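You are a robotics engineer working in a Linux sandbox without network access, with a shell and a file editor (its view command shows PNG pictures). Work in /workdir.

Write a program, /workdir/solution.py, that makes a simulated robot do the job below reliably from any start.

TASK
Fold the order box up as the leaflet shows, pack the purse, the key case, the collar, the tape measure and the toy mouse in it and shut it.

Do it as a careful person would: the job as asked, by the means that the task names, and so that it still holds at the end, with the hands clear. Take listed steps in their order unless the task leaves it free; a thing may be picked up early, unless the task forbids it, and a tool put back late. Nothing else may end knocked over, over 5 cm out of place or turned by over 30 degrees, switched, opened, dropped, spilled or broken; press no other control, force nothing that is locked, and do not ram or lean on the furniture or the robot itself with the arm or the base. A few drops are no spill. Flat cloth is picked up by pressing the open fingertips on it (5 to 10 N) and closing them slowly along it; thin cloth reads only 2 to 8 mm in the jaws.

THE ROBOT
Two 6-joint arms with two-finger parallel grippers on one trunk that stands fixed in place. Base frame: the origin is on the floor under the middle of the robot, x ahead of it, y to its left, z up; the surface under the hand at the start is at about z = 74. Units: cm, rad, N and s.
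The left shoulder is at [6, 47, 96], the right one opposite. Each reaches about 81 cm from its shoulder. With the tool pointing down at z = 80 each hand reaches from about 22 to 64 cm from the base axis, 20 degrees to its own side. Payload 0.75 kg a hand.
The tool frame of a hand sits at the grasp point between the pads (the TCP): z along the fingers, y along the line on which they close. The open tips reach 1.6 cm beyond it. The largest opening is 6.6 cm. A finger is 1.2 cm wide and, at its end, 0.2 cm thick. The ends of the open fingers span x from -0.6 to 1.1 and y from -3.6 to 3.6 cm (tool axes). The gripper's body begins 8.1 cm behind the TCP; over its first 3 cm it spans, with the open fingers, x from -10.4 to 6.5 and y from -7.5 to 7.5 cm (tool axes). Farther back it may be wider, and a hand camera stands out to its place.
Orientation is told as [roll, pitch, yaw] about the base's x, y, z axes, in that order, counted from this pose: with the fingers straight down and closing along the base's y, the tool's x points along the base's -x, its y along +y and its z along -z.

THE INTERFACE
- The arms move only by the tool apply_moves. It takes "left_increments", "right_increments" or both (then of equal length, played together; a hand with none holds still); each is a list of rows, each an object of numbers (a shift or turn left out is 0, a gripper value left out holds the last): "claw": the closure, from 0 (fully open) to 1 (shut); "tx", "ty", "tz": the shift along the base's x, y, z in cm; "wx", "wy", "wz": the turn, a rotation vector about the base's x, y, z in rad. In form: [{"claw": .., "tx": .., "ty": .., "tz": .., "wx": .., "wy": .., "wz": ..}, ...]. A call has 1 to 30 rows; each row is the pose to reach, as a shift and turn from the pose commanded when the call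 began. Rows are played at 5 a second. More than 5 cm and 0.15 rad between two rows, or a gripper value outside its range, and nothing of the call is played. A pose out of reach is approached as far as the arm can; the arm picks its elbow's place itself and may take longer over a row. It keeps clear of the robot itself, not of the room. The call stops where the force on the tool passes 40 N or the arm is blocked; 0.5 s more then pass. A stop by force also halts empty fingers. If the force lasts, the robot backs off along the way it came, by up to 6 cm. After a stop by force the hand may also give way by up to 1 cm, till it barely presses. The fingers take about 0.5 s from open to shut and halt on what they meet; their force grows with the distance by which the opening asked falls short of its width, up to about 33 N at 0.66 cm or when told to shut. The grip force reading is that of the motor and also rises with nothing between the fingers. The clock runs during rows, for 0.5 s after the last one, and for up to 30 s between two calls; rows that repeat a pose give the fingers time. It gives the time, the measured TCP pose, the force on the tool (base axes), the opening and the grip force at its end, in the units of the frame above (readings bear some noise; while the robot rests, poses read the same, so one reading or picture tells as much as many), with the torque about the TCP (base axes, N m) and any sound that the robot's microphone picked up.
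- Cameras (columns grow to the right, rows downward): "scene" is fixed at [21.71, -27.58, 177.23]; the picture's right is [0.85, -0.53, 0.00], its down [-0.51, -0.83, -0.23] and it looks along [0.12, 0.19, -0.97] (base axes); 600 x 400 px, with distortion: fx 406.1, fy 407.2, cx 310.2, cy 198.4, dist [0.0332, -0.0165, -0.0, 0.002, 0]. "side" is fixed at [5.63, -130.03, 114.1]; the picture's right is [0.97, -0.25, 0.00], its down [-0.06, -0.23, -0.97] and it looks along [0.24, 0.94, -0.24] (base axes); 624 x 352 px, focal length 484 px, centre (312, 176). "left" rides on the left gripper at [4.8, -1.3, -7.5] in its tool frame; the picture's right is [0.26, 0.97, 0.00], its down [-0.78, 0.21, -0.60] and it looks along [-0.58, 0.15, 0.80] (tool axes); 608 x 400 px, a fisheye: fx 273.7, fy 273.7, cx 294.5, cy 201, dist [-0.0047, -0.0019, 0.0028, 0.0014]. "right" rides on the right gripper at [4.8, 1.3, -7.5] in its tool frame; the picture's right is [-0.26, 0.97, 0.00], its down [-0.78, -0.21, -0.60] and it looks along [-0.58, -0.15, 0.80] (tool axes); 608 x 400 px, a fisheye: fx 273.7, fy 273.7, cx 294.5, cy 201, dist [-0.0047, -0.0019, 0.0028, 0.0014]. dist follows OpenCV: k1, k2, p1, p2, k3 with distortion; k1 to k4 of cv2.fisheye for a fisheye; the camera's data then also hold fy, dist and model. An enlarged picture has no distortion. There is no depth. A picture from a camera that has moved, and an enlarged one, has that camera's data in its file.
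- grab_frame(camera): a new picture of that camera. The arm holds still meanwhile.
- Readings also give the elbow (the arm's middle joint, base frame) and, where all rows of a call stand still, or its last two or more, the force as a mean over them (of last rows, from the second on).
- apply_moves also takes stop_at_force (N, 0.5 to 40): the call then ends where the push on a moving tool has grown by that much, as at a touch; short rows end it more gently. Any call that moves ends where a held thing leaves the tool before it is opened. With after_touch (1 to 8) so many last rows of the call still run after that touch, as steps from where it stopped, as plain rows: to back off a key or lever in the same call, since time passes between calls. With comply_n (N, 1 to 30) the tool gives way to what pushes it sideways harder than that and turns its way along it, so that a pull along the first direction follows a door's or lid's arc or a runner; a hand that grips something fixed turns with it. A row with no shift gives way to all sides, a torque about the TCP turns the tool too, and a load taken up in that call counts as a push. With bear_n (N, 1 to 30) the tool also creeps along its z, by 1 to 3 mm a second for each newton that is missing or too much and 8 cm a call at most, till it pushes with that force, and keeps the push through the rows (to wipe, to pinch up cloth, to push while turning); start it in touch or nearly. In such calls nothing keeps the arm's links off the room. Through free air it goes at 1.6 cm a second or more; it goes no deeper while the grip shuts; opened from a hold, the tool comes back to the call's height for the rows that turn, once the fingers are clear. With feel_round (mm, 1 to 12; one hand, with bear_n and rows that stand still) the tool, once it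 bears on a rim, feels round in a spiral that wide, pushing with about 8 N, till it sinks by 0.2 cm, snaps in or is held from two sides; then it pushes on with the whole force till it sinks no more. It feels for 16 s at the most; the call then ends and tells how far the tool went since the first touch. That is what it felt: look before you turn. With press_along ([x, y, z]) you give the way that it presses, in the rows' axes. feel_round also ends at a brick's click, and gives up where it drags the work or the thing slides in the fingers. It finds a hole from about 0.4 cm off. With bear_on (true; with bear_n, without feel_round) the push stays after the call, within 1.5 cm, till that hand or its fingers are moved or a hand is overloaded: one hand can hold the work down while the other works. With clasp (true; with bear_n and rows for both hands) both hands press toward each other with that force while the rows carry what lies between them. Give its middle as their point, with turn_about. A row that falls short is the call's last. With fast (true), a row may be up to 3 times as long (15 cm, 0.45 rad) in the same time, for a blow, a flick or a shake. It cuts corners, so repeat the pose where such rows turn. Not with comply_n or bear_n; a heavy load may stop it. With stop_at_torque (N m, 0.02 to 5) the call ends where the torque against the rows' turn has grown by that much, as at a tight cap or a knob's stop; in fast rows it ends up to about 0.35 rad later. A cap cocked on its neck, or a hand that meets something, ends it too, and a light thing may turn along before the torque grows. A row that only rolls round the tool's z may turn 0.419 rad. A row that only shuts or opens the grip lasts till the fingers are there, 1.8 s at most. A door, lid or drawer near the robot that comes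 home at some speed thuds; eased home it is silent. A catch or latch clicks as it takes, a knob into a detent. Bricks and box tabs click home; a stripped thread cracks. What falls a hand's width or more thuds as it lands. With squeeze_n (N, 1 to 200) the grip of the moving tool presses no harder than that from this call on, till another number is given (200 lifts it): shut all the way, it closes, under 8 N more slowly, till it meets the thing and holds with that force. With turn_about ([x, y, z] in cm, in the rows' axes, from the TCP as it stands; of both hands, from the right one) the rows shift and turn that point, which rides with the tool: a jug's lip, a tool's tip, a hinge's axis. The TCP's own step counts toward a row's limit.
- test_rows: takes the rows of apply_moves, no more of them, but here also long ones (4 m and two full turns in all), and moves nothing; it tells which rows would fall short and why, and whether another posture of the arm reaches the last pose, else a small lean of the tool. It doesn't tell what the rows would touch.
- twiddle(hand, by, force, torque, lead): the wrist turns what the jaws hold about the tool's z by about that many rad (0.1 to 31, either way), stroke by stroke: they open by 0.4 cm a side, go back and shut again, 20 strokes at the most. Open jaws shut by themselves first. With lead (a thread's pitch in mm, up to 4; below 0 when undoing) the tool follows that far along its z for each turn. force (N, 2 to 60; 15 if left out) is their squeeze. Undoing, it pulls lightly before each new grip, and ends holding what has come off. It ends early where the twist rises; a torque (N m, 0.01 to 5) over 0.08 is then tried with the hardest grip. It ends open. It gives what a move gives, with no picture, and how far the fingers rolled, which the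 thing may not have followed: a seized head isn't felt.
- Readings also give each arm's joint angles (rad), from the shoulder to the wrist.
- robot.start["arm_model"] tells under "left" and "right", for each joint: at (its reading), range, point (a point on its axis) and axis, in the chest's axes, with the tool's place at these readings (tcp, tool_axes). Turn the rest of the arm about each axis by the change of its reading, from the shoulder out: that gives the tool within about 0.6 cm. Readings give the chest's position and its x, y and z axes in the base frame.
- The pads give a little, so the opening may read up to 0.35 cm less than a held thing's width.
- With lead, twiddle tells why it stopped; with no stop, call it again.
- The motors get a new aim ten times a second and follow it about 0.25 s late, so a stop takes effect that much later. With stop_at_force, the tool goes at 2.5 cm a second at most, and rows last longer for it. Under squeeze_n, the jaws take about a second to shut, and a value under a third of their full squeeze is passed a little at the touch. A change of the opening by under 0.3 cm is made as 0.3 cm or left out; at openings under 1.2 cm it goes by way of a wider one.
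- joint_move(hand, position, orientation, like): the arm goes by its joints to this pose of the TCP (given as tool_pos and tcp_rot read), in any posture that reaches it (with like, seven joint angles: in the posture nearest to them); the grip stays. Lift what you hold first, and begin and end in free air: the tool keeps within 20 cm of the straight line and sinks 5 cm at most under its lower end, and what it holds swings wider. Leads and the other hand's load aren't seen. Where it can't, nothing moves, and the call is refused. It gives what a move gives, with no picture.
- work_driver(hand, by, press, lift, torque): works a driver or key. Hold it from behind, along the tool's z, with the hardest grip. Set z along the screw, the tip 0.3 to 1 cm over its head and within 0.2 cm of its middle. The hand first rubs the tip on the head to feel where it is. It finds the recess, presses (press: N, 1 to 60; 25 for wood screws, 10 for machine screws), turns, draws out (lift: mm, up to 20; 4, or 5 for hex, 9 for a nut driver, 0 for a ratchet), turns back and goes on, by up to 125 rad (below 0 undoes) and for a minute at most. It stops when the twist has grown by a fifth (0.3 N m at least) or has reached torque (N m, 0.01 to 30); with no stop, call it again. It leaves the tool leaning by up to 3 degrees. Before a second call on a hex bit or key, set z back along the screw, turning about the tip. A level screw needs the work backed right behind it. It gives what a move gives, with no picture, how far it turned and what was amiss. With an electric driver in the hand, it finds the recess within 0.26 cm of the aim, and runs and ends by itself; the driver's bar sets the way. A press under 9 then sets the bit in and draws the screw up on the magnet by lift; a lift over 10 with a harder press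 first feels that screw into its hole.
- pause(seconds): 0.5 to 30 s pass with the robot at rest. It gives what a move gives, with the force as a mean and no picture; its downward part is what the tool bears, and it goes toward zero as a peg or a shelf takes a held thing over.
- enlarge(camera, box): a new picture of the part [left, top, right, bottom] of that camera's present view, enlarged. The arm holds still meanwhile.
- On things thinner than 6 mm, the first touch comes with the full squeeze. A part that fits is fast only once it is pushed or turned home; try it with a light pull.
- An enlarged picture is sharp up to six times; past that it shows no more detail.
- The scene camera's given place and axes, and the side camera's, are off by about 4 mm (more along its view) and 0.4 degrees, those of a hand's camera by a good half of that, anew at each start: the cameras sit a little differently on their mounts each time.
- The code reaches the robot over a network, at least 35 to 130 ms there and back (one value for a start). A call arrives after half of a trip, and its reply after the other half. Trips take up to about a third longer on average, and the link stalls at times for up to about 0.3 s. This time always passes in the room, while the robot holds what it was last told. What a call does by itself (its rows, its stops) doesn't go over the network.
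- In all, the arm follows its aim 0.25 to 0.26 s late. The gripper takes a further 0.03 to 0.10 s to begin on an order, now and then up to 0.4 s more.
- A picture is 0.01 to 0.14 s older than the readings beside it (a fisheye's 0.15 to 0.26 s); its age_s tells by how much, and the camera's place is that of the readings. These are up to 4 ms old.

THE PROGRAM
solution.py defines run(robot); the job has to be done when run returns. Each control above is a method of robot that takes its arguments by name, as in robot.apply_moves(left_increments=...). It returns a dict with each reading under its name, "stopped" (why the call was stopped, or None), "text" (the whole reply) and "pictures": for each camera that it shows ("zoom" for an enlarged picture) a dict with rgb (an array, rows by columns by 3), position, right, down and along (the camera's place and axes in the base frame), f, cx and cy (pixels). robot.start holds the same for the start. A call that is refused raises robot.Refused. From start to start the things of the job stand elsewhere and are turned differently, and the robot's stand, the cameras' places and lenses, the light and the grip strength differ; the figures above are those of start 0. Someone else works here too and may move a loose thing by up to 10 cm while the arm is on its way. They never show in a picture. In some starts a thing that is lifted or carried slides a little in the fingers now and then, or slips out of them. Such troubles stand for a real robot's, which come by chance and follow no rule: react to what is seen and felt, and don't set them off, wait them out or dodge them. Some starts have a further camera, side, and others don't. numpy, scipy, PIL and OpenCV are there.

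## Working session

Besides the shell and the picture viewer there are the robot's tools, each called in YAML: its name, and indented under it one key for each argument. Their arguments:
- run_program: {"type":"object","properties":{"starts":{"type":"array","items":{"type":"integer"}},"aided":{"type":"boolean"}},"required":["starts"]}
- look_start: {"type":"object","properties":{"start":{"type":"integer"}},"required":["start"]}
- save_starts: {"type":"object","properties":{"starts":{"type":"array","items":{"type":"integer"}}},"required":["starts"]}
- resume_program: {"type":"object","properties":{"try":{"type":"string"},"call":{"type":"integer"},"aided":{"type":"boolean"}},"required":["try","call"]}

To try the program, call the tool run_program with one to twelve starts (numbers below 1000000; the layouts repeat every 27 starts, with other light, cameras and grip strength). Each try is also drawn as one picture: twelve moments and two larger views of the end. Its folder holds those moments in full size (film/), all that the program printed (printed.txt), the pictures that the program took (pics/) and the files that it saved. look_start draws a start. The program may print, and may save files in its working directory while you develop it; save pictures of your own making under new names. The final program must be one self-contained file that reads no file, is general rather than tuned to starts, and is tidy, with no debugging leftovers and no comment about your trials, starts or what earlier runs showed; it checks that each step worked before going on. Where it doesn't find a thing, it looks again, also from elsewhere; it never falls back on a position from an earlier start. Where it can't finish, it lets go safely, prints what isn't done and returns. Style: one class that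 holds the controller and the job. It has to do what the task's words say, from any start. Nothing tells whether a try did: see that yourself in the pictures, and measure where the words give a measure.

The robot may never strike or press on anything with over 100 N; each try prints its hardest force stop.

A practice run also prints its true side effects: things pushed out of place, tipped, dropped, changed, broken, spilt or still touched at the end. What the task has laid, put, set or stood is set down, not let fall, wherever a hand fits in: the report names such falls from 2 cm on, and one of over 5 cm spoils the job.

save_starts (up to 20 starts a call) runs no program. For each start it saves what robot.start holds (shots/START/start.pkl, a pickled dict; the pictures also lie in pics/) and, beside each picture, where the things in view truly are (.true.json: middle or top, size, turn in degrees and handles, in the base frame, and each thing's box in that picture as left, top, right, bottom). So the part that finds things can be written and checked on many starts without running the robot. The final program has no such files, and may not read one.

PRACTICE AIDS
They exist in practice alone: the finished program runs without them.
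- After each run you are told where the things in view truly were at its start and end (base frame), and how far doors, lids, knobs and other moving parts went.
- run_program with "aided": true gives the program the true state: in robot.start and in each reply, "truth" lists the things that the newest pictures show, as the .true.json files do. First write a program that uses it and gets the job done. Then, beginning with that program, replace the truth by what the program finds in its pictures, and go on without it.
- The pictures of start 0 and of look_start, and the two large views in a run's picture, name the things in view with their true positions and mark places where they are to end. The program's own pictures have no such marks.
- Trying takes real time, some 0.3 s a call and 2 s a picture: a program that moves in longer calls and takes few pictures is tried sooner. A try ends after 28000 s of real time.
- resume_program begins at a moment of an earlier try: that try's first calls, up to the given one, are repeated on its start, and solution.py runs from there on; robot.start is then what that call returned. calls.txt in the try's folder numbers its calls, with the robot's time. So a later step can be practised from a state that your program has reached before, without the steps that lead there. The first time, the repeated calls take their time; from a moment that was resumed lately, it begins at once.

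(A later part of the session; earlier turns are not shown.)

View /workdir/runs/003_start25/pics/001_zoom.png

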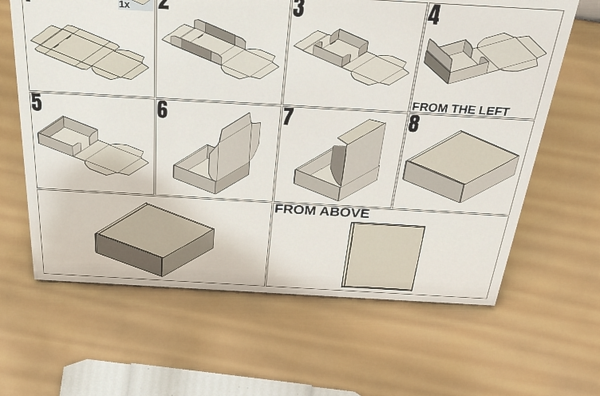

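View /workdir/runs/003_start25/pics/004_zoom.png

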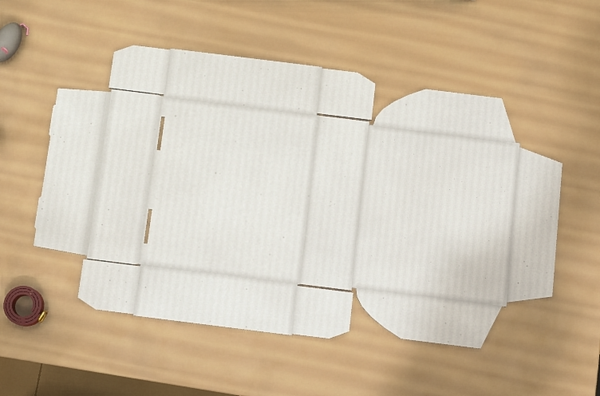

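View /workdir/runs/003_start25/film.png

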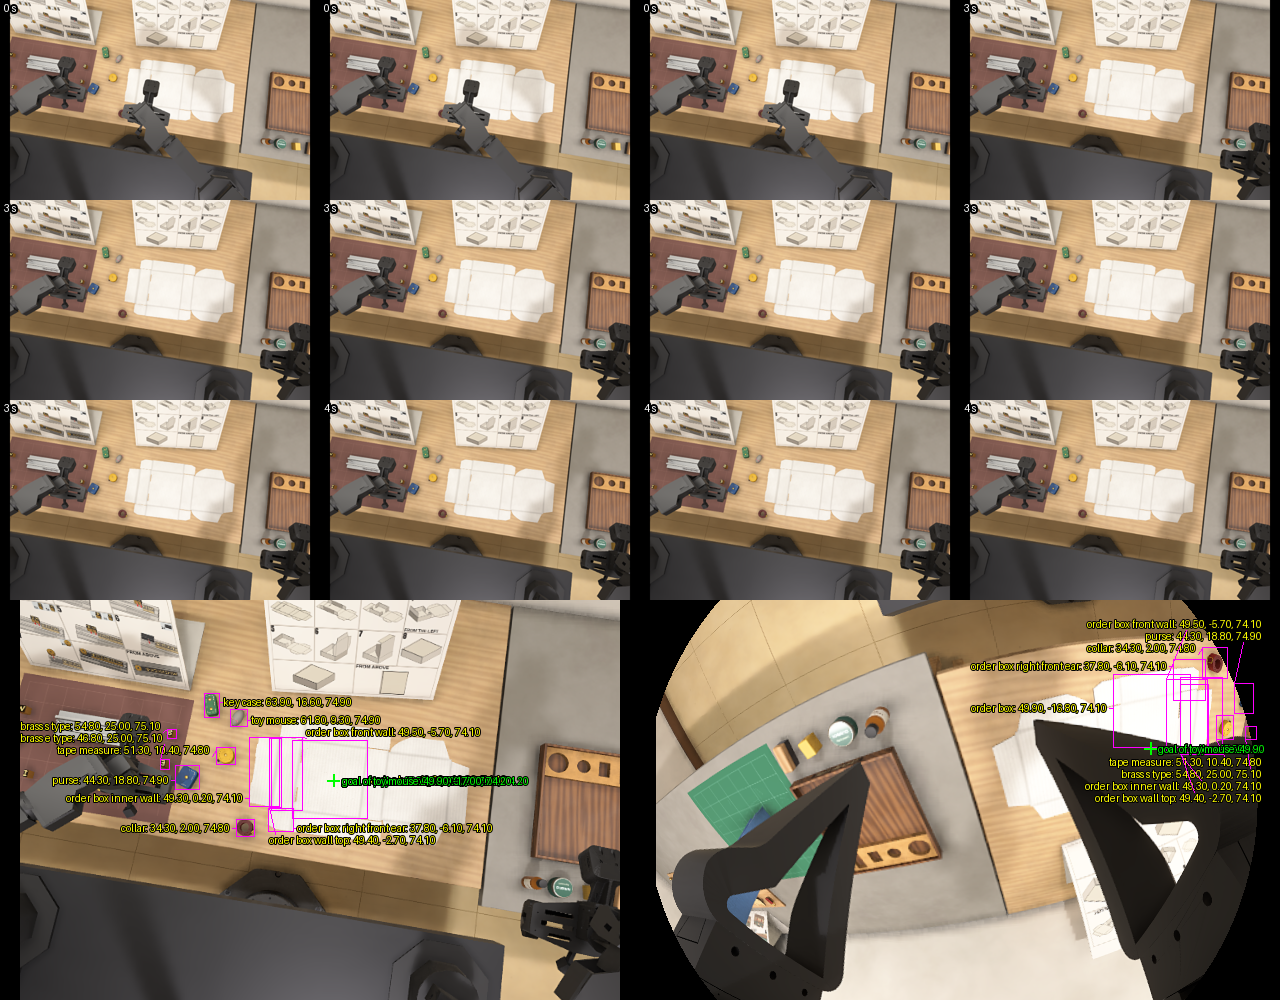

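```bash
cd /workdir; cat > solution.py <<'EOF'
import numpy as np, cv2
def run(robot):
    s=robot.start
    rows=[dict(ty=-3*(i+1), tx=-0.5*(i+1), tz=0.5*(i+1)) for i in range(14)]
    r=robot.apply_moves(right_increments=rows)
    # leaflet from the scene camera
    for b in ([255,0,345,58],[340,0,430,58],[255,25,345,85],[340,30,430,90]):
        robot.enlarge(camera='scene', box=b)
    p=np.array(r['right_tool_pos'])
    t=np.array([55,-16,100.])-p
    rows=[dict(tx=t[0]*(i+1)/20,ty=t[1]*(i+1)/20,tz=t[2]*(i+1)/20, wy=-0.5*(i+1)/20) for i in range(20)]
    r=robot.apply_moves(right_increments=rows)
    robot.grab_frame(camera='right')
    for b in ([150,0,450,200],[100,0,300,130],[250,0,450,130]):
        robot.enlarge(camera='right', box=b)
EOF
cat > dev/util.py <<'EOF'
import json, numpy as np, cv2
def load(path):
    c=json.load(open(path.replace('.png','.json')))
    c={k:(np.array(v) if isinstance(v,list) else v) for k,v in c.items()}
    c['rgb']=cv2.imread(path)[:,:,::-1].copy()
    return c
def project(c,P):
    P=np.asarray(P,float); d=P-c['position']
    x,y,z=d@c['right'],d@c['down'],d@c['along']
    m=c.get('model')
    if m=='fisheye':
        r=np.hypot(x,y)+1e-12; t=np.arctan2(r,z); k=c['dist']
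        td=t*(1+k[0]*t**2+k[1]*t**4+k[2]*t**6+k[3]*t**8)
        u,v=x/r*td,y/r*td
    else:
        u,v=x/z,y/z
        if m=='radial':
            k=c['dist']; r2=u*u+v*v; g=1+k[0]*r2+k[1]*r2**2+k[4]*r2**3
            u,v=u*g+2*k[2]*u*v+k[3]*(r2+2*u*u), v*g+k[2]*(r2+2*v*v)+2*k[3]*u*v
    return np.stack([c['cx']+c['f']*u,c['cy']+c.get('fy',c['f'])*v],-1)
EOF
python3 - <<'EOF'
import sys; sys.path.insert(0,'/workdir/dev')
from util import *
yaw=np.radians(-178+180-0.0); C=np.array([49.9,-16.8])
s=25
us=np.arange(-16,16,1/s); vs=np.arange(23,-35,-1/s)
V,U=np.meshgrid(vs,us[::-1])
P=np.stack([C[0]+U*np.cos(yaw)-V*np.sin(yaw),C[1]+U*np.sin(yaw)+V*np.cos(yaw),U*0+74.2],-1)
out=np.zeros(U.shape+(3,),np.uint8)
for n in [4,5,6,7,8]:
    c=load(f'/workdir/runs/003_start25/pics/{n:03d}_zoom.png')
    uv=project(c,P).astype(np.float32)
    im=cv2.remap(c['rgb'],uv[...,0]-0.5,uv[...,1]-0.5,cv2.INTER_CUBIC)
    h,w=c['rgb'].shape[:2]
    ok=(uv[...,0]>2)&(uv[...,0]<w-2)&(uv[...,1]>2)&(uv[...,1]<h-2)
    out[ok]=im[ok]
out=out[:,:,::-1].copy()
for v in range(-34,23,2):
    x=int((23-v)*s); cv2.line(out,(x,0),(x,8),(0,0,255),1); cv2.putText(out,str(v),(x-10,22),0,0.4,(0,0,255),1)
for u in range(-14,16,2):
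    y=int((16-u)*s); cv2.line(out,(0,y),(8,y),(0,0,255),1); cv2.putText(out,str(u),(10,y+4),0,0.4,(0,0,255),1)
cv2.imwrite('/workdir/dev/blank.png',out)
EOF
```

```text
(no output)
```

run_program:
  starts: [25]

```text
start 25: the program ran to its end; ended at 9 s after 10 calls; force stops 0; side effects: none; picture: runs/004_start25/film.png
truly, at the start (base frame, cm): order box middle [49.9, -16.8, 74.1], turned -178.0 degrees; purse middle [44.3, 18.8, 74.9], turned -19.0 degrees; order box inside top [49.9, -17.0, 74.2], turned -178.0 degrees; key case middle [63.9, 16.6, 74.9], turned 19.0 degrees; collar middle [34.3, 2.0, 74.8], turned -112.0 degrees; tape measure middle [51.3, 10.4, 74.8], turned 132.0 degrees; toy mouse middle [61.8, 9.3, 74.9], turned 161.0 degrees; brass paw type middle [38.8, 25.0, 75.1], turned -90.0 degrees; brass e type middle [46.8, 25.0, 75.1], turned -90.0 degrees; brass h type middle [38.8, 30.5, 75.1], turned -90.0 degrees; brass s type middle [54.8, 25.0, 75.1], turned -90.0 degrees; order box right side middle [38.1, -17.3, 74.1], turned to 0.0 degrees (shut 90.0, open 0.0); order box right front ear middle [37.8, -6.1, 74.1], turned to -0.0 degrees (shut 90.0, open 0.0); thumb nut middle [38.8, 39.0, 74.8], turned -90.0 degrees; order box inner wall middle [49.3, 0.2, 74.1], turned to -0.0 degrees (shut 90.0, open 0.0); order box wall top middle [49.4, -2.7, 74.1], turned to -0.0 degrees (shut 90.0, open 0.0)
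truly, at the end (base frame, cm): order box middle [49.9, -16.8, 74.1], turned -178.0 degrees; purse middle [44.3, 18.8, 74.9], turned -19.0 degrees; order box inside top [49.9, -17.0, 74.2], turned -178.0 degrees; key case middle [63.9, 16.6, 74.9], turned 19.0 degrees; collar middle [34.3, 2.0, 74.8], turned -112.0 degrees; tape measure middle [51.3, 10.4, 74.8], turned 132.0 degrees; toy mouse middle [61.8, 9.3, 74.9], turned 161.0 degrees; brass paw type middle [38.8, 25.0, 75.1], turned -90.0 degrees; brass e type middle [46.8, 25.0, 75.1], turned -90.0 degrees; brass h type middle [38.8, 30.5, 75.1], turned -90.0 degrees; order box left side middle [61.7, -16.4, 74.1], turned to 0.0 degrees (shut 90.0, open 0.0); order box front wall middle [49.5, -5.7, 74.1], turned to -0.0 degrees (shut 90.0, open 0.0); order box back wall middle [50.3, -28.0, 74.1], turned to -0.0 degrees (shut 90.0, open 0.0); brass s type middle [54.8, 25.0, 75.1], turned -90.0 degrees; order box left front ear middle [61.3, -5.3, 74.1], turned to -0.0 degrees (shut 90.0, open 0.0); order box left back ear middle [62.1, -27.5, 74.1], turned to 0.0 degrees (shut 90.0, open 0.0)
truly, parts that move: order box right side turns from 90 (shut) to 0 (open) degrees: 0 at the start, 0 to 0 on the way, 0 at the end; order box right front ear turns from 90 (shut) to 0 (open) degrees: -0 at the start, -0 to -0 on the way, -0 at the end; order box inner wall turns from 90 (shut) to 0 (open) degrees: -0 at the start, -0 to -0 on the way, -0 at the end; order box wall top turns from 90 (shut) to 0 (open) degrees: -0 at the start, -0 to -0 on the way, -0 at the end; order box front wall turns from 90 (shut) to 0 (open) degrees: -0 at the start, -0 to -0 on the way, -0 at the end; order box left side turns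 from 90 (shut) to 0 (open) degrees: 0 at the start, 0 to 0 on the way, 0 at the end; order box back wall turns from 90 (shut) to 0 (open) degrees: -0 at the start, -0 to -0 on the way, -0 at the end; order box left front ear turns from 90 (shut) to 0 (open) degrees: -0 at the start, -0 to -0 on the way, -0 at the end
```

View /workdir/dev/blank.png

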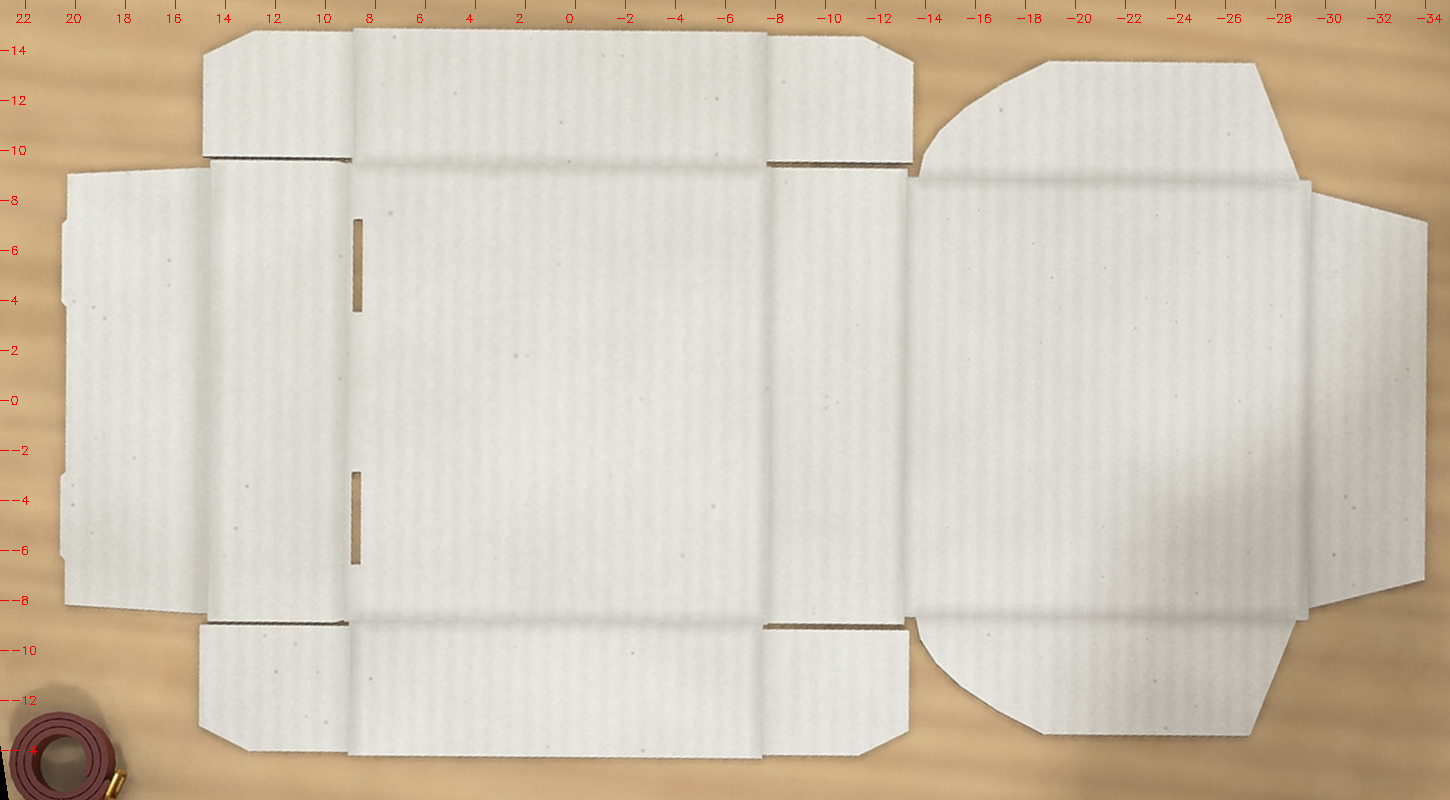

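```bash
cd /workdir; ls runs/004_start25/pics/*.png; python3 -c "
import cv2, numpy as np
ims=[cv2.imread(f'runs/004_start25/pics/{i:03d}_zoom.png') for i in (2,3,4,5)]
cv2.imwrite('dev/v.png',np.vstack([np.hstack(ims[:2]),np.hstack(ims[2:])]))
"
```

```text
runs/004_start25/pics/000_left.png
runs/004_start25/pics/000_right.png
runs/004_start25/pics/000_scene.png
runs/004_start25/pics/000_side.png
runs/004_start25/pics/002_zoom.png
runs/004_start25/pics/003_zoom.png
runs/004_start25/pics/004_zoom.png
runs/004_start25/pics/005_zoom.png
runs/004_start25/pics/008_right.png
runs/004_start25/pics/009_zoom.png
runs/004_start25/pics/010_zoom.png
runs/004_start25/pics/011_zoom.png
```

View /workdir/dev/v.png

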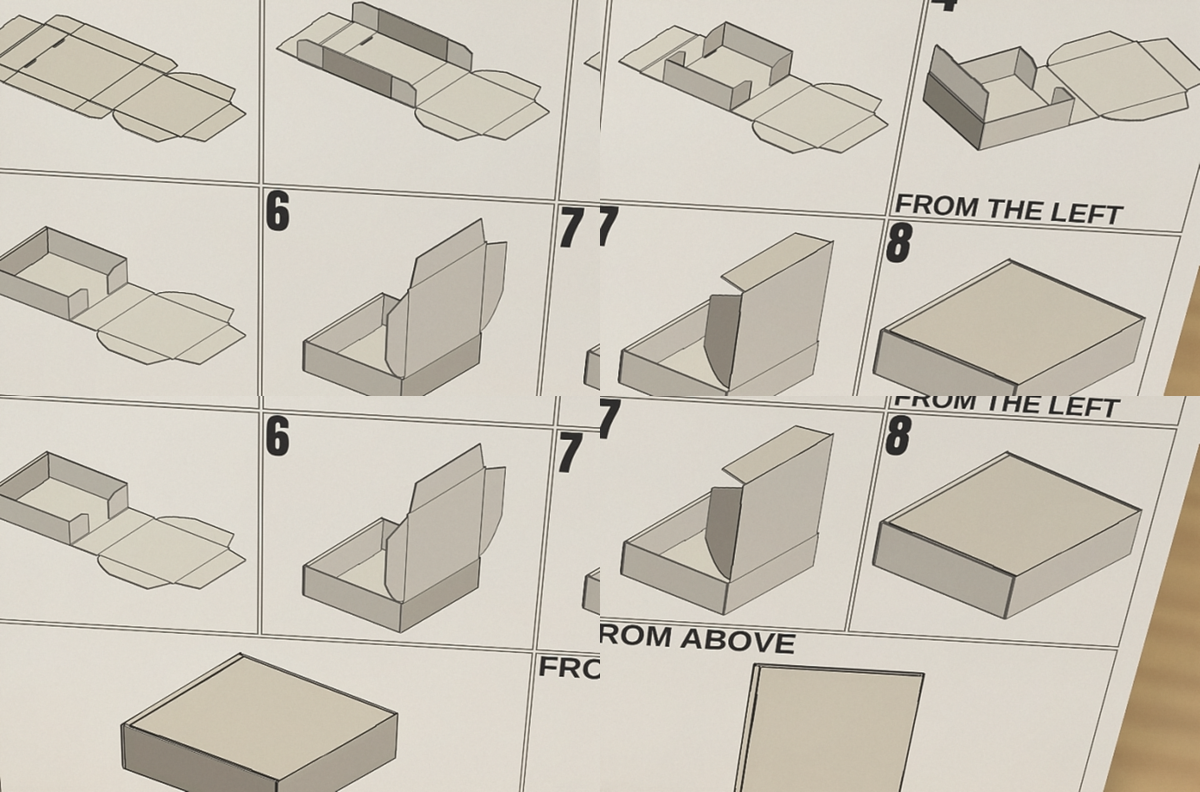

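View /workdir/runs/004_start25/pics/007_right.png

```text
The path /workdir/runs/004_start25/pics/007_right.png does not exist. Please provide a valid path.
```

```bash
cd /workdir; cat > dev/lib0.py <<'EOF'
import numpy as np, cv2
from scipy.spatial.transform import Rotation as Rot
np.set_printoptions(precision=2, suppress=True, linewidth=150)
R0=np.diag([-1.,1,-1])
def rpy2R(a): return Rot.from_euler('xyz',a).as_matrix()@R0
def R2rpy(R): return Rot.from_matrix(R@R0).as_euler('xyz')
def rv(R): return Rot.from_matrix(R).as_rotvec()
def vr(v): return Rot.from_rotvec(v).as_matrix()
def D(*a): return rpy2R(np.radians(a))
class Bot:
    def __init__(s,robot):
        s.robot=robot; s.r=robot.start; s.truth={}
        s.cmd={h:s.meas(h) for h in ('left','right')}
        s.note(s.r)
    def note(s,r):
        for t in r.get('truth',[]): s.truth[t['name']]=t
    def meas(s,h): return np.array(s.r[h+'_tool_pos'],float), rpy2R(s.r[h+'_tcp_rot'])
    def path(s,h,ways,step=2.0,turn=0.1):
        p,R=s.cmd[h]; out=[]
        for q,Q in ways:
            q=p if q is None else np.array(q,float); Q=R if Q is None else Q
            w=rv(Q@R.T); n=max(1,int(np.ceil(max(np.linalg.norm(q-p)/step,np.linalg.norm(w)/turn))))
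            out+=[(p+(q-p)*(i+1)/n, vr(w*(i+1)/n)@R) for i in range(n)]
            p,R=q,Q
        return out
    def play(s,paths,claw=None,**kw):
        n=max(len(v) for v in paths.values())
        for a in range(0,n,30):
            args={}
            for h,v in paths.items():
                p,R=s.cmd[h]; rows=[]
                for i in range(a,min(n,a+30)):
                    q,Q=v[min(i,len(v)-1)]; w=rv(Q@R.T); d=q-p
                    row=dict(tx=d[0],ty=d[1],tz=d[2],wx=w[0],wy=w[1],wz=w[2])
                    if claw is not None: row['claw']=claw
                    rows.append({k:float(x) for k,x in row.items()})
                args[h+'_increments']=rows; s.cmd[h]=(q,Q)
            s.r=s.robot.apply_moves(**args,**kw)
            if s.r['stopped']:
                print('stopped:',s.r['stopped'])
                for h in paths: s.cmd[h]=s.meas(h)
                break
        return s.r
    def go(s,h,p=None,R=None,claw=None,step=2.0,turn=0.1,**kw):
        return s.play({h:s.path(h,[(p,R)],step,turn)},claw,**kw)
    def rel(s,h,d,**kw): return s.go(h,s.cmd[h][0]+np.array(d,float),**kw)
    def show(s,h,tag=''):
        p,R=s.meas(h); q,Q=s.cmd[h]
        print(tag,h[0],'p',p,'err',p-q,'rerr',np.degrees(rv(R@Q.T)).round(1),'F',np.array(s.r[h+'_ft_force']),'w',s.r[h+'_grip_width'])
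    def pic(s,c):
        r=s.robot.grab_frame(camera=c); s.note(r); return r['pictures'][c]
    def zoom(s,c,box):
        r=s.robot.enlarge(camera=c,box=[int(b) for b in box]); s.note(r); return r['pictures']['zoom']
    def look(s,c,P,half):
        cam=s.robot.start['pictures'].get(c) or CAMS[c]
        d=np.array(P)-cam['position']; z=d@cam['along']
        u=cam['cx']+cam['f']*(d@cam['right'])/z; v=cam['cy']+cam['f']*(d@cam['down'])/z
        w=cam['f']*half/z; H,W=cam['rgb'].shape[:2]; hh=w*H/W
        u=np.clip(u,w,W-w); v=np.clip(v,hh,H-hh)
        return s.zoom(c,[u-w,v-hh,u+w,v+hh])
    def angles(s,tag=''):
        t=s.truth.get('order box',{})
        print(tag,'box',t.get('centre'),t.get('yaw'),t.get('tilt'),{k[10:]:round(v['now']) for k,v in s.truth.items() if 'now' in v and abs(v['now'])>0.5})
EOF
cat > dev/e1.py <<'EOF'
def run(robot):
    b=Bot(robot)
    b.go('right',[45,-25,88],D(0,0,0)); b.show('right')
    b.look('side',[45,-25,96],22)
    b.go('right',R=D(0,0,77)); b.show('right')
    b.look('side',[45,-25,96],22)
    b.look('side',[45,-25,91],11)
    b.go('right',claw=1); b.go('right',claw=1);b.show('right')
    b.look('side',[45,-25,91],11)
    b.go('right',R=D(0,0,-13)); b.show('right')
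    b.look('side',[45,-25,91],11)
    b.pic('right')
    b.go('right',[50,-17,80],D(0,0,0)); b.show('right')
    for i in range(14):
        b.rel('right',[0,0,-0.5]); b.show('right')
    b.pic('right')
    b.look('side',[50,-17,77],11)
    for i in range(6):
        b.rel('right',[0,0,0.5]); b.show('right')
    b.rel('right',[0,0,3]); b.show('right')
    for i in range(8):
        b.rel('right',[0.2,0,0]); b.show('right')
    for i in range(8):
        b.rel('right',[-0.2,0,0]); b.show('right')
    for i in range(8):
        b.rel('right',[0,0.2,0]); b.show('right')
    for i in range(8):
        b.rel('right',[0,-0.2,0]); b.show('right')
EOF
cat dev/lib0.py dev/e1.py > solution.py
```

```text
(no output)
```

run_program:
  starts: [25]
  aided: true

```text
start 25: the program ran to its end; ended at 56 s after 67 calls; force stops 0; side effects: none; picture: runs/005_start25/film.png
truly, at the start (base frame, cm): order box middle [49.9, -16.8, 74.1], turned -178.0 degrees; purse middle [44.3, 18.8, 74.9], turned -19.0 degrees; order box inside top [49.9, -17.0, 74.2], turned -178.0 degrees; key case middle [63.9, 16.6, 74.9], turned 19.0 degrees; collar middle [34.3, 2.0, 74.8], turned -112.0 degrees; tape measure middle [51.3, 10.4, 74.8], turned 132.0 degrees; toy mouse middle [61.8, 9.3, 74.9], turned 161.0 degrees; brass paw type middle [38.8, 25.0, 75.1], turned -90.0 degrees; brass e type middle [46.8, 25.0, 75.1], turned -90.0 degrees; brass h type middle [38.8, 30.5, 75.1], turned -90.0 degrees; brass s type middle [54.8, 25.0, 75.1], turned -90.0 degrees; order box right side middle [38.1, -17.3, 74.1], turned to 0.0 degrees (shut 90.0, open 0.0); order box right front ear middle [37.8, -6.1, 74.1], turned to -0.0 degrees (shut 90.0, open 0.0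); thumb nut middle [38.8, 39.0, 74.8], turned -90.0 degrees; order box inner wall middle [49.3, 0.2, 74.1], turned to -0.0 degrees (shut 90.0, open 0.0); order box wall top middle [49.4, -2.7, 74.1], turned to -0.0 degrees (shut 90.0, open 0.0)
truly, at the end (base frame, cm): order box middle [49.8, -16.9, 74.1], turned -178.0 degrees; purse middle [44.3, 18.8, 74.9], turned -19.0 degrees; order box inside top [49.8, -17.0, 74.2], turned -178.0 degrees; key case middle [63.9, 16.6, 74.9], turned 19.0 degrees; collar middle [34.3, 2.0, 74.8], turned -112.0 degrees; tape measure middle [51.3, 10.4, 74.8], turned 132.0 degrees; toy mouse middle [61.8, 9.3, 74.9], turned 161.0 degrees; order box back wall middle [50.3, -28.0, 74.1], turned to 0.0 degrees (shut 90.0, open 0.0); order box right side middle [38.0, -17.3, 74.1], turned to 0.0 degrees (shut 90.0, open 0.0); order box front wall middle [49.4, -5.7, 74.1], turned to 0.0 degrees (shut 90.0, open 0.0); order box left side middle [61.6, -16.4, 74.1], turned to 0.0 degrees (shut 90.0, open 0.0); order box wall top middle [49.3, -2.8, 74.1], turned to -0.0 degrees (shut 90.0, open 0.0); order box right back ear middle [38.5, -28.4, 74.1], turned to 0.1 degrees (shut 90.0, open 0.0); order box right front ear middle [37.6, -6.2, 74.1], turned to -0.0 degrees (shut 90.0, open 0.0); order box left back ear middle [62.0, -27.5, 74.1], turned to 0.1 degrees (shut 90.0, open 0.0); order box left front ear middle [61.1, -5.3, 74.1], turned to -0.0 degrees (shut 90.0, open 0.0)
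truly, parts that move: order box right side turns from 90 (shut) to 0 (open) degrees: 0 at the start, 0 to 0 on the way, 0 at the end; order box right front ear turns from 90 (shut) to 0 (open) degrees: -0 at the start, -0 to -0 on the way, -0 at the end; order box inner wall turns from 90 (shut) to 0 (open) degrees: -0 at the start, -0 to -0 on the way, -0 at the end; order box wall top turns from 90 (shut) to 0 (open) degrees: -0 at the start, -0 to -0 on the way, -0 at the end; order box back wall turns from 90 (shut) to 0 (open) degrees: -0 at the start, -0 to 0.1 on the way, 0 at the end; order box right back ear turns from 90 (shut) to 0 (open) degrees: 0 at the start, 0 to 0.1 on the way, 0.1 at the end; order box lid turns from 90 (shut) to 0 (open) degrees: 0 at the start, 0 to 0 on the way, 0 at the end; order box right lid wing turns from 90 (shut) to 0 (open) degrees: 0 at the start, 0 to 0 on the way, 0 at the end
 ] F [-16.6 -10.8   1.1] w 0.0
 r p [ 51.06 -17.07  79.08] err [-0.54 -0.07  0.08] rerr [ 0.4  0.1 -0. ] F [-18.2 -10.1   1.7] w 0.0
 r p [ 51.07 -17.07  79.08] err [-0.33 -0.07  0.08] rerr [ 0.4  0.1 -0. ] F [-4.  -2.2  1.1] w 0.0
 r p [ 50.99 -17.13  78.97] err [-0.21 -0.13 -0.03] rerr [ 0.3  0.1 -0. ] F [8.2 4.6 1.6] w 0.0
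 r p [ 50.79 -17.26  78.65] err [-0.21 -0.26 -0.35] rerr [ 0.2  0.4 -0. ] F [9.6 6.6 1.3] w 0.0
 r p [ 50.44 -17.39  78.27] err [-0.36 -0.39 -0.73] rerr [-0.1  0.8  0. ] F [11.5  7.3 -1.1] w 0.0
 r p [ 50.16 -17.5   77.92] err [-0.44 -0.5  -1.08] rerr [-0.3  1.1  0. ] F [13.8  8.7 -3.8] w 0.0
 r p [ 49.91 -17.5   77.69] err [-0.49 -0.5  -1.31] rerr [-0.4  1.3  0. ] F [14.3  9.9 -3.6] w 0.0
 r p [ 49.7  -17.56  77.48] err [-0.5  -0.56 -1.52] rerr [-0.6  1.5  0. ] F [17.5 11.1 -4.6] w 0.0
 r p [ 49.36 -17.58  77.25] err [-0.64 -0.58 -1.75] rerr [-0.7  1.7  0. ] F [17.5 11.3 -5.1] w 0.0
 r p [ 49.29 -17.42  77.27] err [-0.71 -0.62 -1.73] rerr [-0.7  1.7  0. ] F [11.5  6.8 -4.4] w 0.0
 r p [ 49.17 -17.28  77.28] err [-0.83 -0.68 -1.72] rerr [-0.7  1.7  0. ] F [-1.7 -1.8 -4.7] w 0.0
 r p [ 49.17 -17.07  77.42] err [-0.83 -0.67 -1.58] rerr [-0.6  1.5  0. ] F [-6.  -4.2 -4.5] w 0.0
 r p [ 49.25 -16.85  77.63] err [-0.75 -0.65 -1.37] rerr [-0.5  1.3  0. ] F [-7.  -5.5 -3.8] w 0.0
 r p [ 49.27 -16.68  77.8 ] err [-0.73 -0.68 -1.2 ] rerr [-0.4  1.2  0. ] F [-7.8 -6.  -3. ] w 0.0
 r p [ 49.48 -16.35  78.2 ] err [-0.52 -0.55 -0.8 ] rerr [-0.2  0.9  0. ] F [-10.   -7.1  -1.5] w 0.0
 r p [ 49.47 -16.12  78.35] err [-0.53 -0.52 -0.65] rerr [-0.1  0.8  0. ] F [-10.2  -8.6  -0.8] w 0.0
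 r p [ 49.49 -15.92  78.51] err [-0.51 -0.52 -0.49] rerr [0.  0.6 0. ] F [-12.1  -8.9  -0.4] w 0.0
 r p [ 49.5  -15.91  78.52] err [-0.5  -0.31 -0.48] rerr [0.  0.6 0. ] F [ 5.1  3.7 -0.1] w 0.0
 r p [ 49.51 -15.94  78.52] err [-0.49 -0.14 -0.48] rerr [0.  0.6 0. ] F [5.  4.3 0.4] w 0.0
 r p [ 49.47 -16.18  78.29] err [-0.53 -0.18 -0.71] rerr [-0.1  0.8  0. ] F [10.6  7.9 -1.2] w 0.0
 r p [ 49.52 -16.31  78.23] err [-0.48 -0.11 -0.77] rerr [-0.1  0.8  0. ] F [12.   8.9 -1.9] w 0.0
 r p [ 49.44 -16.57  77.99] err [-0.56 -0.17 -1.01] rerr [-0.3  1.   0. ] F [13.1  8.9 -2.6] w 0.0
 r p [ 49.31 -16.85  77.7 ] err [-0.69 -0.25 -1.3 ] rerr [-0.4  1.2  0. ] F [15.  10.1 -3.2] w 0.0
 r p [ 49.21 -17.17  77.48] err [-0.79 -0.37 -1.52] rerr [-0.6  1.5  0. ] F [16.1 12.4 -4.7] w 0.0
 r p [ 49.29 -17.28  77.46] err [-0.71 -0.28 -1.54] rerr [-0.6  1.5  0. ] F [16.7 12.1 -4.1] w 0.0
```

```bash
cd /workdir; head -44 runs/005_start25/printed.txt; ls runs/005_start25/pics/*.png | tr '\n' ' '; cat > dev/mont.py <<'EOF'
#!/usr/bin/env python3
# mont.py run [cols] [scale] [selection...]  -> dev/v.png
import sys,glob,cv2,numpy as np,os
run=sorted(glob.glob(f'/workdir/runs/*{sys.argv[1]}_*'))[-1] if not os.path.isdir(sys.argv[1]) else sys.argv[1]
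cols=int(sys.argv[2]); sc=float(sys.argv[3])
fs=[f for f in sorted(glob.glob(run+'/pics/*.png'),key=lambda f:int(os.path.basename(f).split('_')[0])) if not os.path.basename(f).startswith('000')]
sel=sys.argv[4:]
if sel:
    out=[]
    for s in sel:
        if ':' in s:
            a=[int(x) if x else None for x in s.split(':')]; out+=fs[slice(*a)]
        elif s.lstrip('-').isdigit(): out.append(fs[int(s)])
        else: out+=sorted(glob.glob(run+'/'+s))
    fs=out
W,H=int(610*sc),int(400*sc); ims=[]
for f in fs:
    im=cv2.imread(f); k=min(W/im.shape[1],H/im.shape[0]); im=cv2.resize(im,None,fx=k,fy=k,interpolation=cv2.INTER_AREA)
    t=np.zeros((H,W,3),np.uint8); t[:im.shape[0],:im.shape[1]]=im[:H,:W]
    cv2.putText(t,os.path.basename(f)[:-4],(3,14),0,0.45,(0,0,255),1); ims.append(t)
while len(ims)%cols: ims.append(np.zeros((H,W,3),np.uint8))
cv2.imwrite('/workdir/dev/v.png',np.vstack([np.hstack(ims[i:i+cols]) for i in range(0,len(ims),cols)]))
print(run,len(fs))
EOF
chmod +x dev/mont.py; dev/mont.py 005 3 0.95
```

```text
 r p [ 44.9  -24.94  88.85] err [-0.1   0.06  0.85] rerr [ 0.6 -0.5  0.3] F [1.7 1.1 5.4] w 6.59
 r p [ 44.64 -25.15  88.3 ] err [-0.36 -0.15  0.3 ] rerr [ 0.4  1.6 -0.1] F [-12.1  -7.2  -1. ] w 6.59
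 r p [ 44.67 -25.13  88.31] err [-0.33 -0.13  0.31] rerr [ 0.5  1.5 -0.1] F [-6.4 -3.5  1. ] w 0.0
 r p [ 44.87 -25.14  87.99] err [-0.13 -0.14 -0.01] rerr [0.4 0.3 0.4] F [4.2 1.3 1.3] w 0.0
 r p [ 49.7  -17.46  80.23] err [-0.3  -0.46  0.23] rerr [ 0.3  0.3 -0.3] F [-14.8 -11.3   2.3] w 0.0
 r p [ 49.79 -17.32  79.83] err [-0.21 -0.32  0.33] rerr [ 0.4 -0.  -0.3] F [-8.  -6.1  3.3] w 0.0
 r p [ 49.79 -17.3   79.36] err [-0.21 -0.3   0.36] rerr [ 0.4  0.1 -0.3] F [-8.2 -5.9  3.1] w 0.0
 r p [ 49.91 -17.21  79.01] err [-0.09 -0.21  0.51] rerr [ 0.6 -0.2 -0.3] F [-2.  -1.5  3.3] w 0.0
 r p [ 49.96 -17.19  78.55] err [-0.04 -0.19  0.55] rerr [ 0.6 -0.3 -0.2] F [-0.3  0.   3.9] w 0.0
 r p [ 50.01 -17.14  78.12] err [ 0.01 -0.14  0.62] rerr [ 0.7 -0.4 -0.2] F [3.  2.  5.2] w 0.0
 r p [ 49.95 -17.19  77.56] err [-0.05 -0.19  0.56] rerr [ 0.6 -0.3 -0.2] F [0.7 0.6 3.6] w 0.0
 r p [ 50.02 -17.12  77.17] err [ 0.02 -0.12  0.67] rerr [ 0.7 -0.5 -0.2] F [3.2 2.4 4.3] w 0.0
 r p [ 49.96 -17.18  76.54] err [-0.04 -0.18  0.54] rerr [ 0.6 -0.3 -0.2] F [2.  0.4 4.5] w 0.0
 r p [ 49.96 -17.15  76.19] err [-0.04 -0.15  0.69] rerr [ 0.7 -0.4 -0.2] F [3.9 2.7 3.9] w 0.0
 r p [ 49.96 -17.17  75.78] err [-0.04 -0.17  0.78] rerr [ 0.7 -0.4 -0.2] F [2.7 0.7 6.1] w 0.0
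 r p [ 50.   -17.15  75.77] err [ 0.   -0.15  1.27] rerr [ 0.8 -0.6 -0.2] F [-5.  -2.4 12.9] w 0.0
 r p [ 50.12 -17.06  75.73] err [ 0.12 -0.06  1.73] rerr [ 1.  -0.9 -0. ] F [-4.3 -3.1 18.7] w 0.0
 r p [ 50.2  -17.02  75.74] err [ 0.2  -0.02  2.24] rerr [ 1.1 -1.1 -0.1] F [-10.   -7.8  21. ] w 0.0
 r p [ 50.3  -16.93  75.73] err [0.3  0.07 2.73] rerr [ 1.4 -1.4 -0.1] F [-17.  -12.7  26.8] w 0.0
 r p [ 50.31 -16.92  75.73] err [0.31 0.08 2.23] rerr [ 1.4 -1.4 -0.1] F [-13.1  -9.7  22. ] w 0.0
 r p [ 50.31 -16.92  75.73] err [0.31 0.08 1.73] rerr [ 1.4 -1.4 -0.1] F [ 0.2  0.1 17.2] w 0.0
 r p [ 50.3  -16.92  75.75] err [0.3  0.08 1.25] rerr [ 1.4 -1.4 -0.1] F [-5.1 -4.  10.1] w 0.0
 r p [ 50.22 -16.97  75.78] err [0.22 0.03 0.78] rerr [ 1.2 -1.1 -0.1] F [-0.6 -0.2  6.4] w 0.0
 r p [ 50.06 -17.07  75.76] err [ 0.06 -0.07  0.26] rerr [ 0.9 -0.6 -0.1] F [3.3 1.6 2.5] w 0.0
 r p [ 49.86 -17.21  75.76] err [-0.14 -0.21 -0.24] rerr [ 0.5 -0.1 -0.1] F [8.3 4.9 0.8] w 0.0
 r p [ 49.22 -17.61  77.2 ] err [-0.78 -0.61 -1.8 ] rerr [-0.7  1.6 -0.1] F [ 8.4  4.7 -6.3] w 0.0
 r p [ 49.15 -17.67  77.26] err [-1.05 -0.67 -1.74] rerr [-0.8  1.9 -0.1] F [-4.3 -2.6 -4.9] w 0.0
 r p [ 49.46 -17.45  77.61] err [-0.94 -0.45 -1.39] rerr [-0.6  1.5  0. ] F [-6.3 -4.5 -4.2] w 0.0
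 r p [ 49.71 -17.31  77.92] err [-0.89 -0.31 -1.08] rerr [-0.3  1.2  0. ] F [-7.7 -5.1 -2.3] w 0.0
 r p [ 49.99 -17.34  78.18] err [-0.81 -0.34 -0.82] rerr [-0.2  0.9  0. ] F [-10.6  -6.7  -1.7] w 0.0
 r p [ 50.39 -17.15  78.71] err [-0.61 -0.15 -0.29] rerr [ 0.1  0.5 -0. ] F [-13.4  -8.9  -0.5] w 0.0
 r p [ 50.56 -17.19  78.82] err [-0.64 -0.19 -0.18] rerr [ 0.2  0.3 -0. ] F [-14.8  -9.3  -0.3] w 0.0
 r p [ 50.89 -17.1   79.1 ] err [-0.51 -0.1   0.1 ] rerr [ 0.4 -0.   0. ] F [-16.6 -10.8   1.1] w 0.0
 r p [ 51.06 -17.07  79.08] err [-0.54 -0.07  0.08] rerr [ 0.4  0.1 -0. ] F [-18.2 -10.1   1.7] w 0.0
 r p [ 51.07 -17.07  79.08] err [-0.33 -0.07  0.08] rerr [ 0.4  0.1 -0. ] F [-4.  -2.2  1.1] w 0.0
 r p [ 50.99 -17.13  78.97] err [-0.21 -0.13 -0.03] rerr [ 0.3  0.1 -0. ] F [8.2 4.6 1.6] w 0.0
 r p [ 50.79 -17.26  78.65] err [-0.21 -0.26 -0.35] rerr [ 0.2  0.4 -0. ] F [9.6 6.6 1.3] w 0.0
 r p [ 50.44 -17.39  78.27] err [-0.36 -0.39 -0.73] rerr [-0.1  0.8  0. ] F [11.5  7.3 -1.1] w 0.0
 r p [ 50.16 -17.5   77.92] err [-0.44 -0.5  -1.08] rerr [-0.3  1.1  0. ] F [13.8  8.7 -3.8] w 0.0
 r p [ 49.91 -17.5   77.69] err [-0.49 -0.5  -1.31] rerr [-0.4  1.3  0. ] F [14.3  9.9 -3.6] w 0.0
 r p [ 49.7  -17.56  77.48] err [-0.5  -0.56 -1.52] rerr [-0.6  1.5  0. ] F [17.5 11.1 -4.6] w 0.0
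 r p [ 49.36 -17.58  77.25] err [-0.64 -0.58 -1.75] rerr [-0.7  1.7  0. ] F [17.5 11.3 -5.1] w 0.0
 r p [ 49.29 -17.42  77.27] err [-0.71 -0.62 -1.73] rerr [-0.7  1.7  0. ] F [11.5  6.8 -4.4] w 0.0
 r p [ 49.17 -17.28  77.28] err [-0.83 -0.68 -1.72] rerr [-0.7  1.7  0. ] F [-1.7 -1.8 -4.7] w 0.0
runs/005_start25/pics/000_left.png runs/005_start25/pics/000_right.png runs/005_start25/pics/000_scene.png runs/005_start25/pics/000_side.png runs/005_start25/pics/002_zoom.png runs/005_start25/pics/005_zoom.png runs/005_start25/pics/006_zoom.png runs/005_start25/pics/009_zoom.png runs/005_start25/pics/012_zoom.png runs/005_start25/pics/013_right.png runs/005_start25/pics/031_right.png runs/005_start25/pics/032_zoom.png /workdir/runs/005_start25 8
```

View /workdir/dev/v.png

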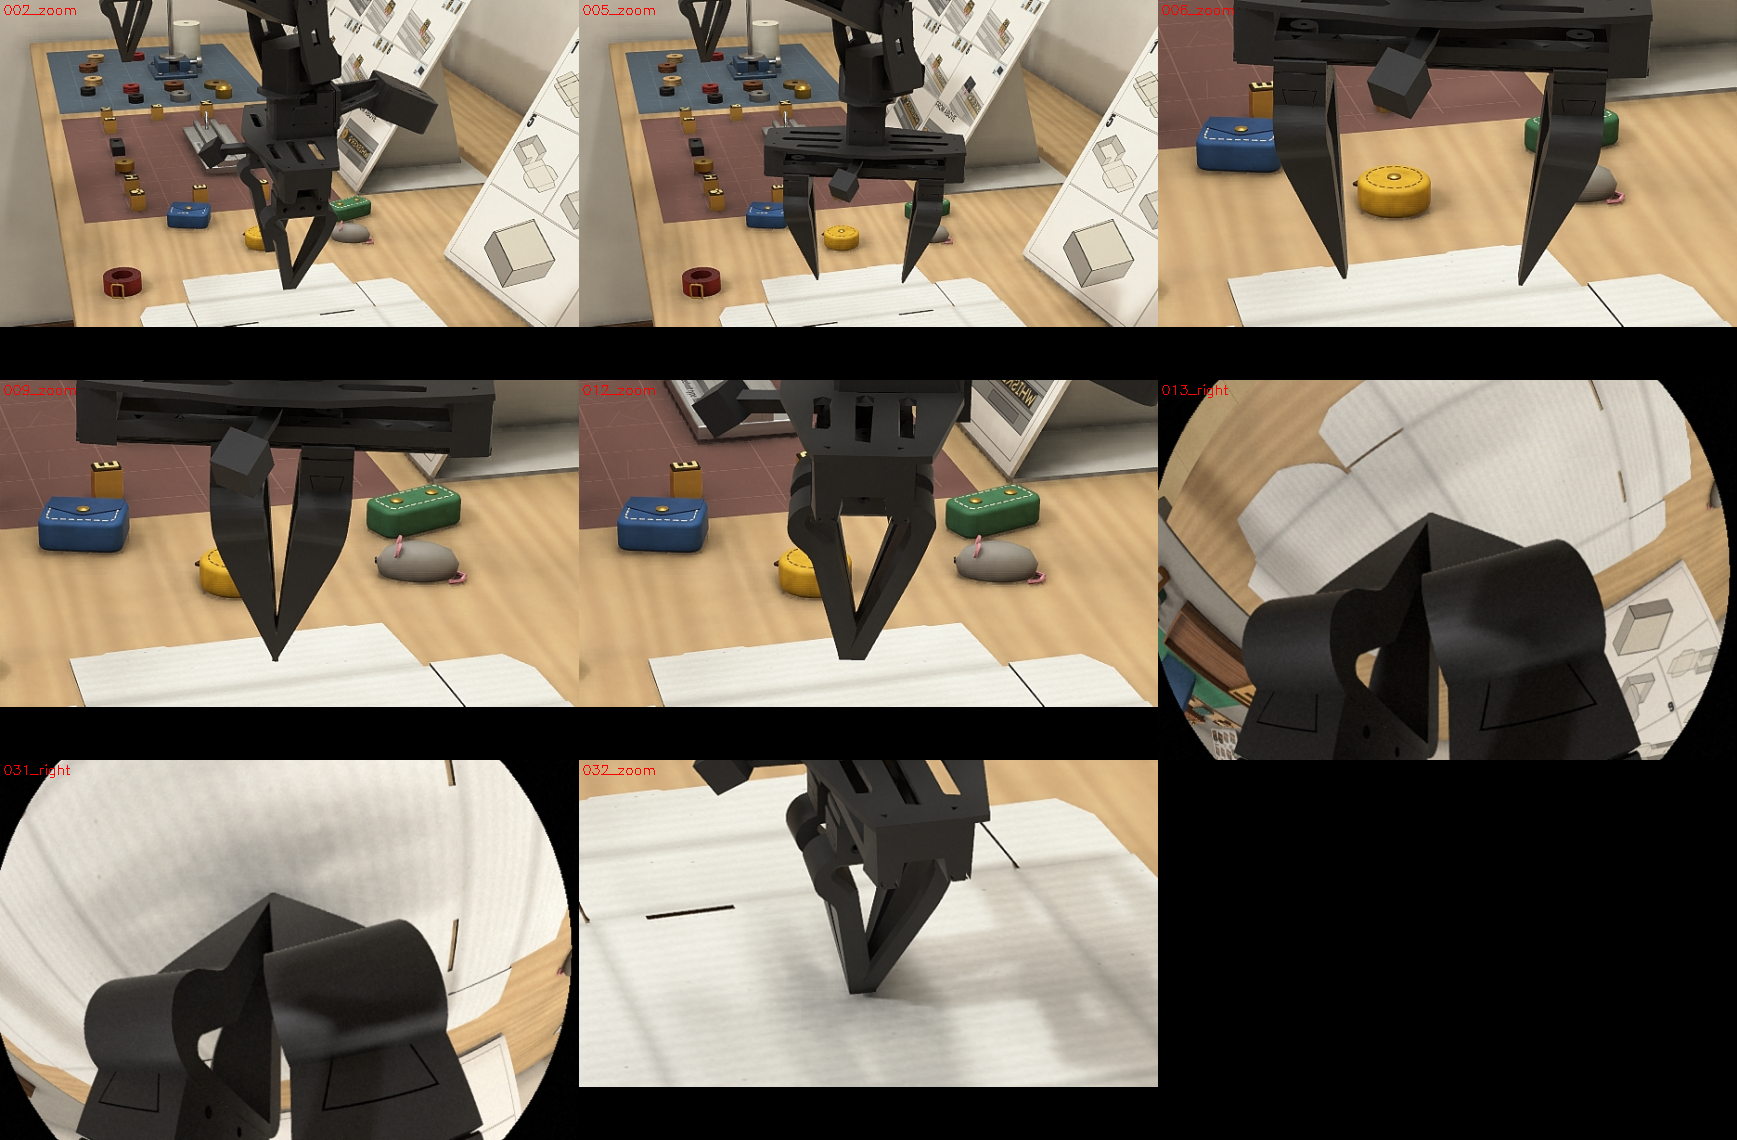

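```bash
cd /workdir; cat > dev/e2.py <<'EOF'
import pickle
def run(robot):
    b=Bot(robot); rng=np.random.default_rng(1); log=[]
    def rec():
        log.append({'cmd':dict(b.cmd),'r':{k:v for k,v in b.r.items() if k not in('pictures','truth','text')}})
    rec()
    for i in range(26):
        T={}
        for h,sg in (('left',1),('right',-1)):
            p=np.array([rng.uniform(25,50),sg*rng.uniform(14,35),rng.uniform(90,100)])
            if i%2==0 and h=='left': p[1]=rng.uniform(-20,10); 
            if i%2==1 and h=='right': p[1]=rng.uniform(-10,20)
            if i%2==0 and h=='right': p[1]=rng.uniform(-55,-45); p[0]=rng.uniform(30,50)
            if i%2==1 and h=='left': p[1]=rng.uniform(45,55); p[0]=rng.uniform(30,42)
            T[h]=(p,D(-sg*rng.uniform(-10,40),rng.uniform(-30,20),rng.uniform(-60,60)))
        b.play({h:b.path(h,[T[h]],3,0.12) for h in T}); rec()
        for j in range(4):
            T={h:(b.cmd[h][0]+rng.normal(0,1.2,3),vr(rng.normal(0,0.06,3))@b.cmd[h][1]) for h in T}
            b.play({h:b.path(h,[T[h]],0.6,0.03) for h in T}); rec()
    pickle.dump((robot.start['arm_model'],log),open('log.pkl','wb'))
EOF
cat dev/lib0.py dev/e2.py > solution.py
```

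```text
(no output)
```

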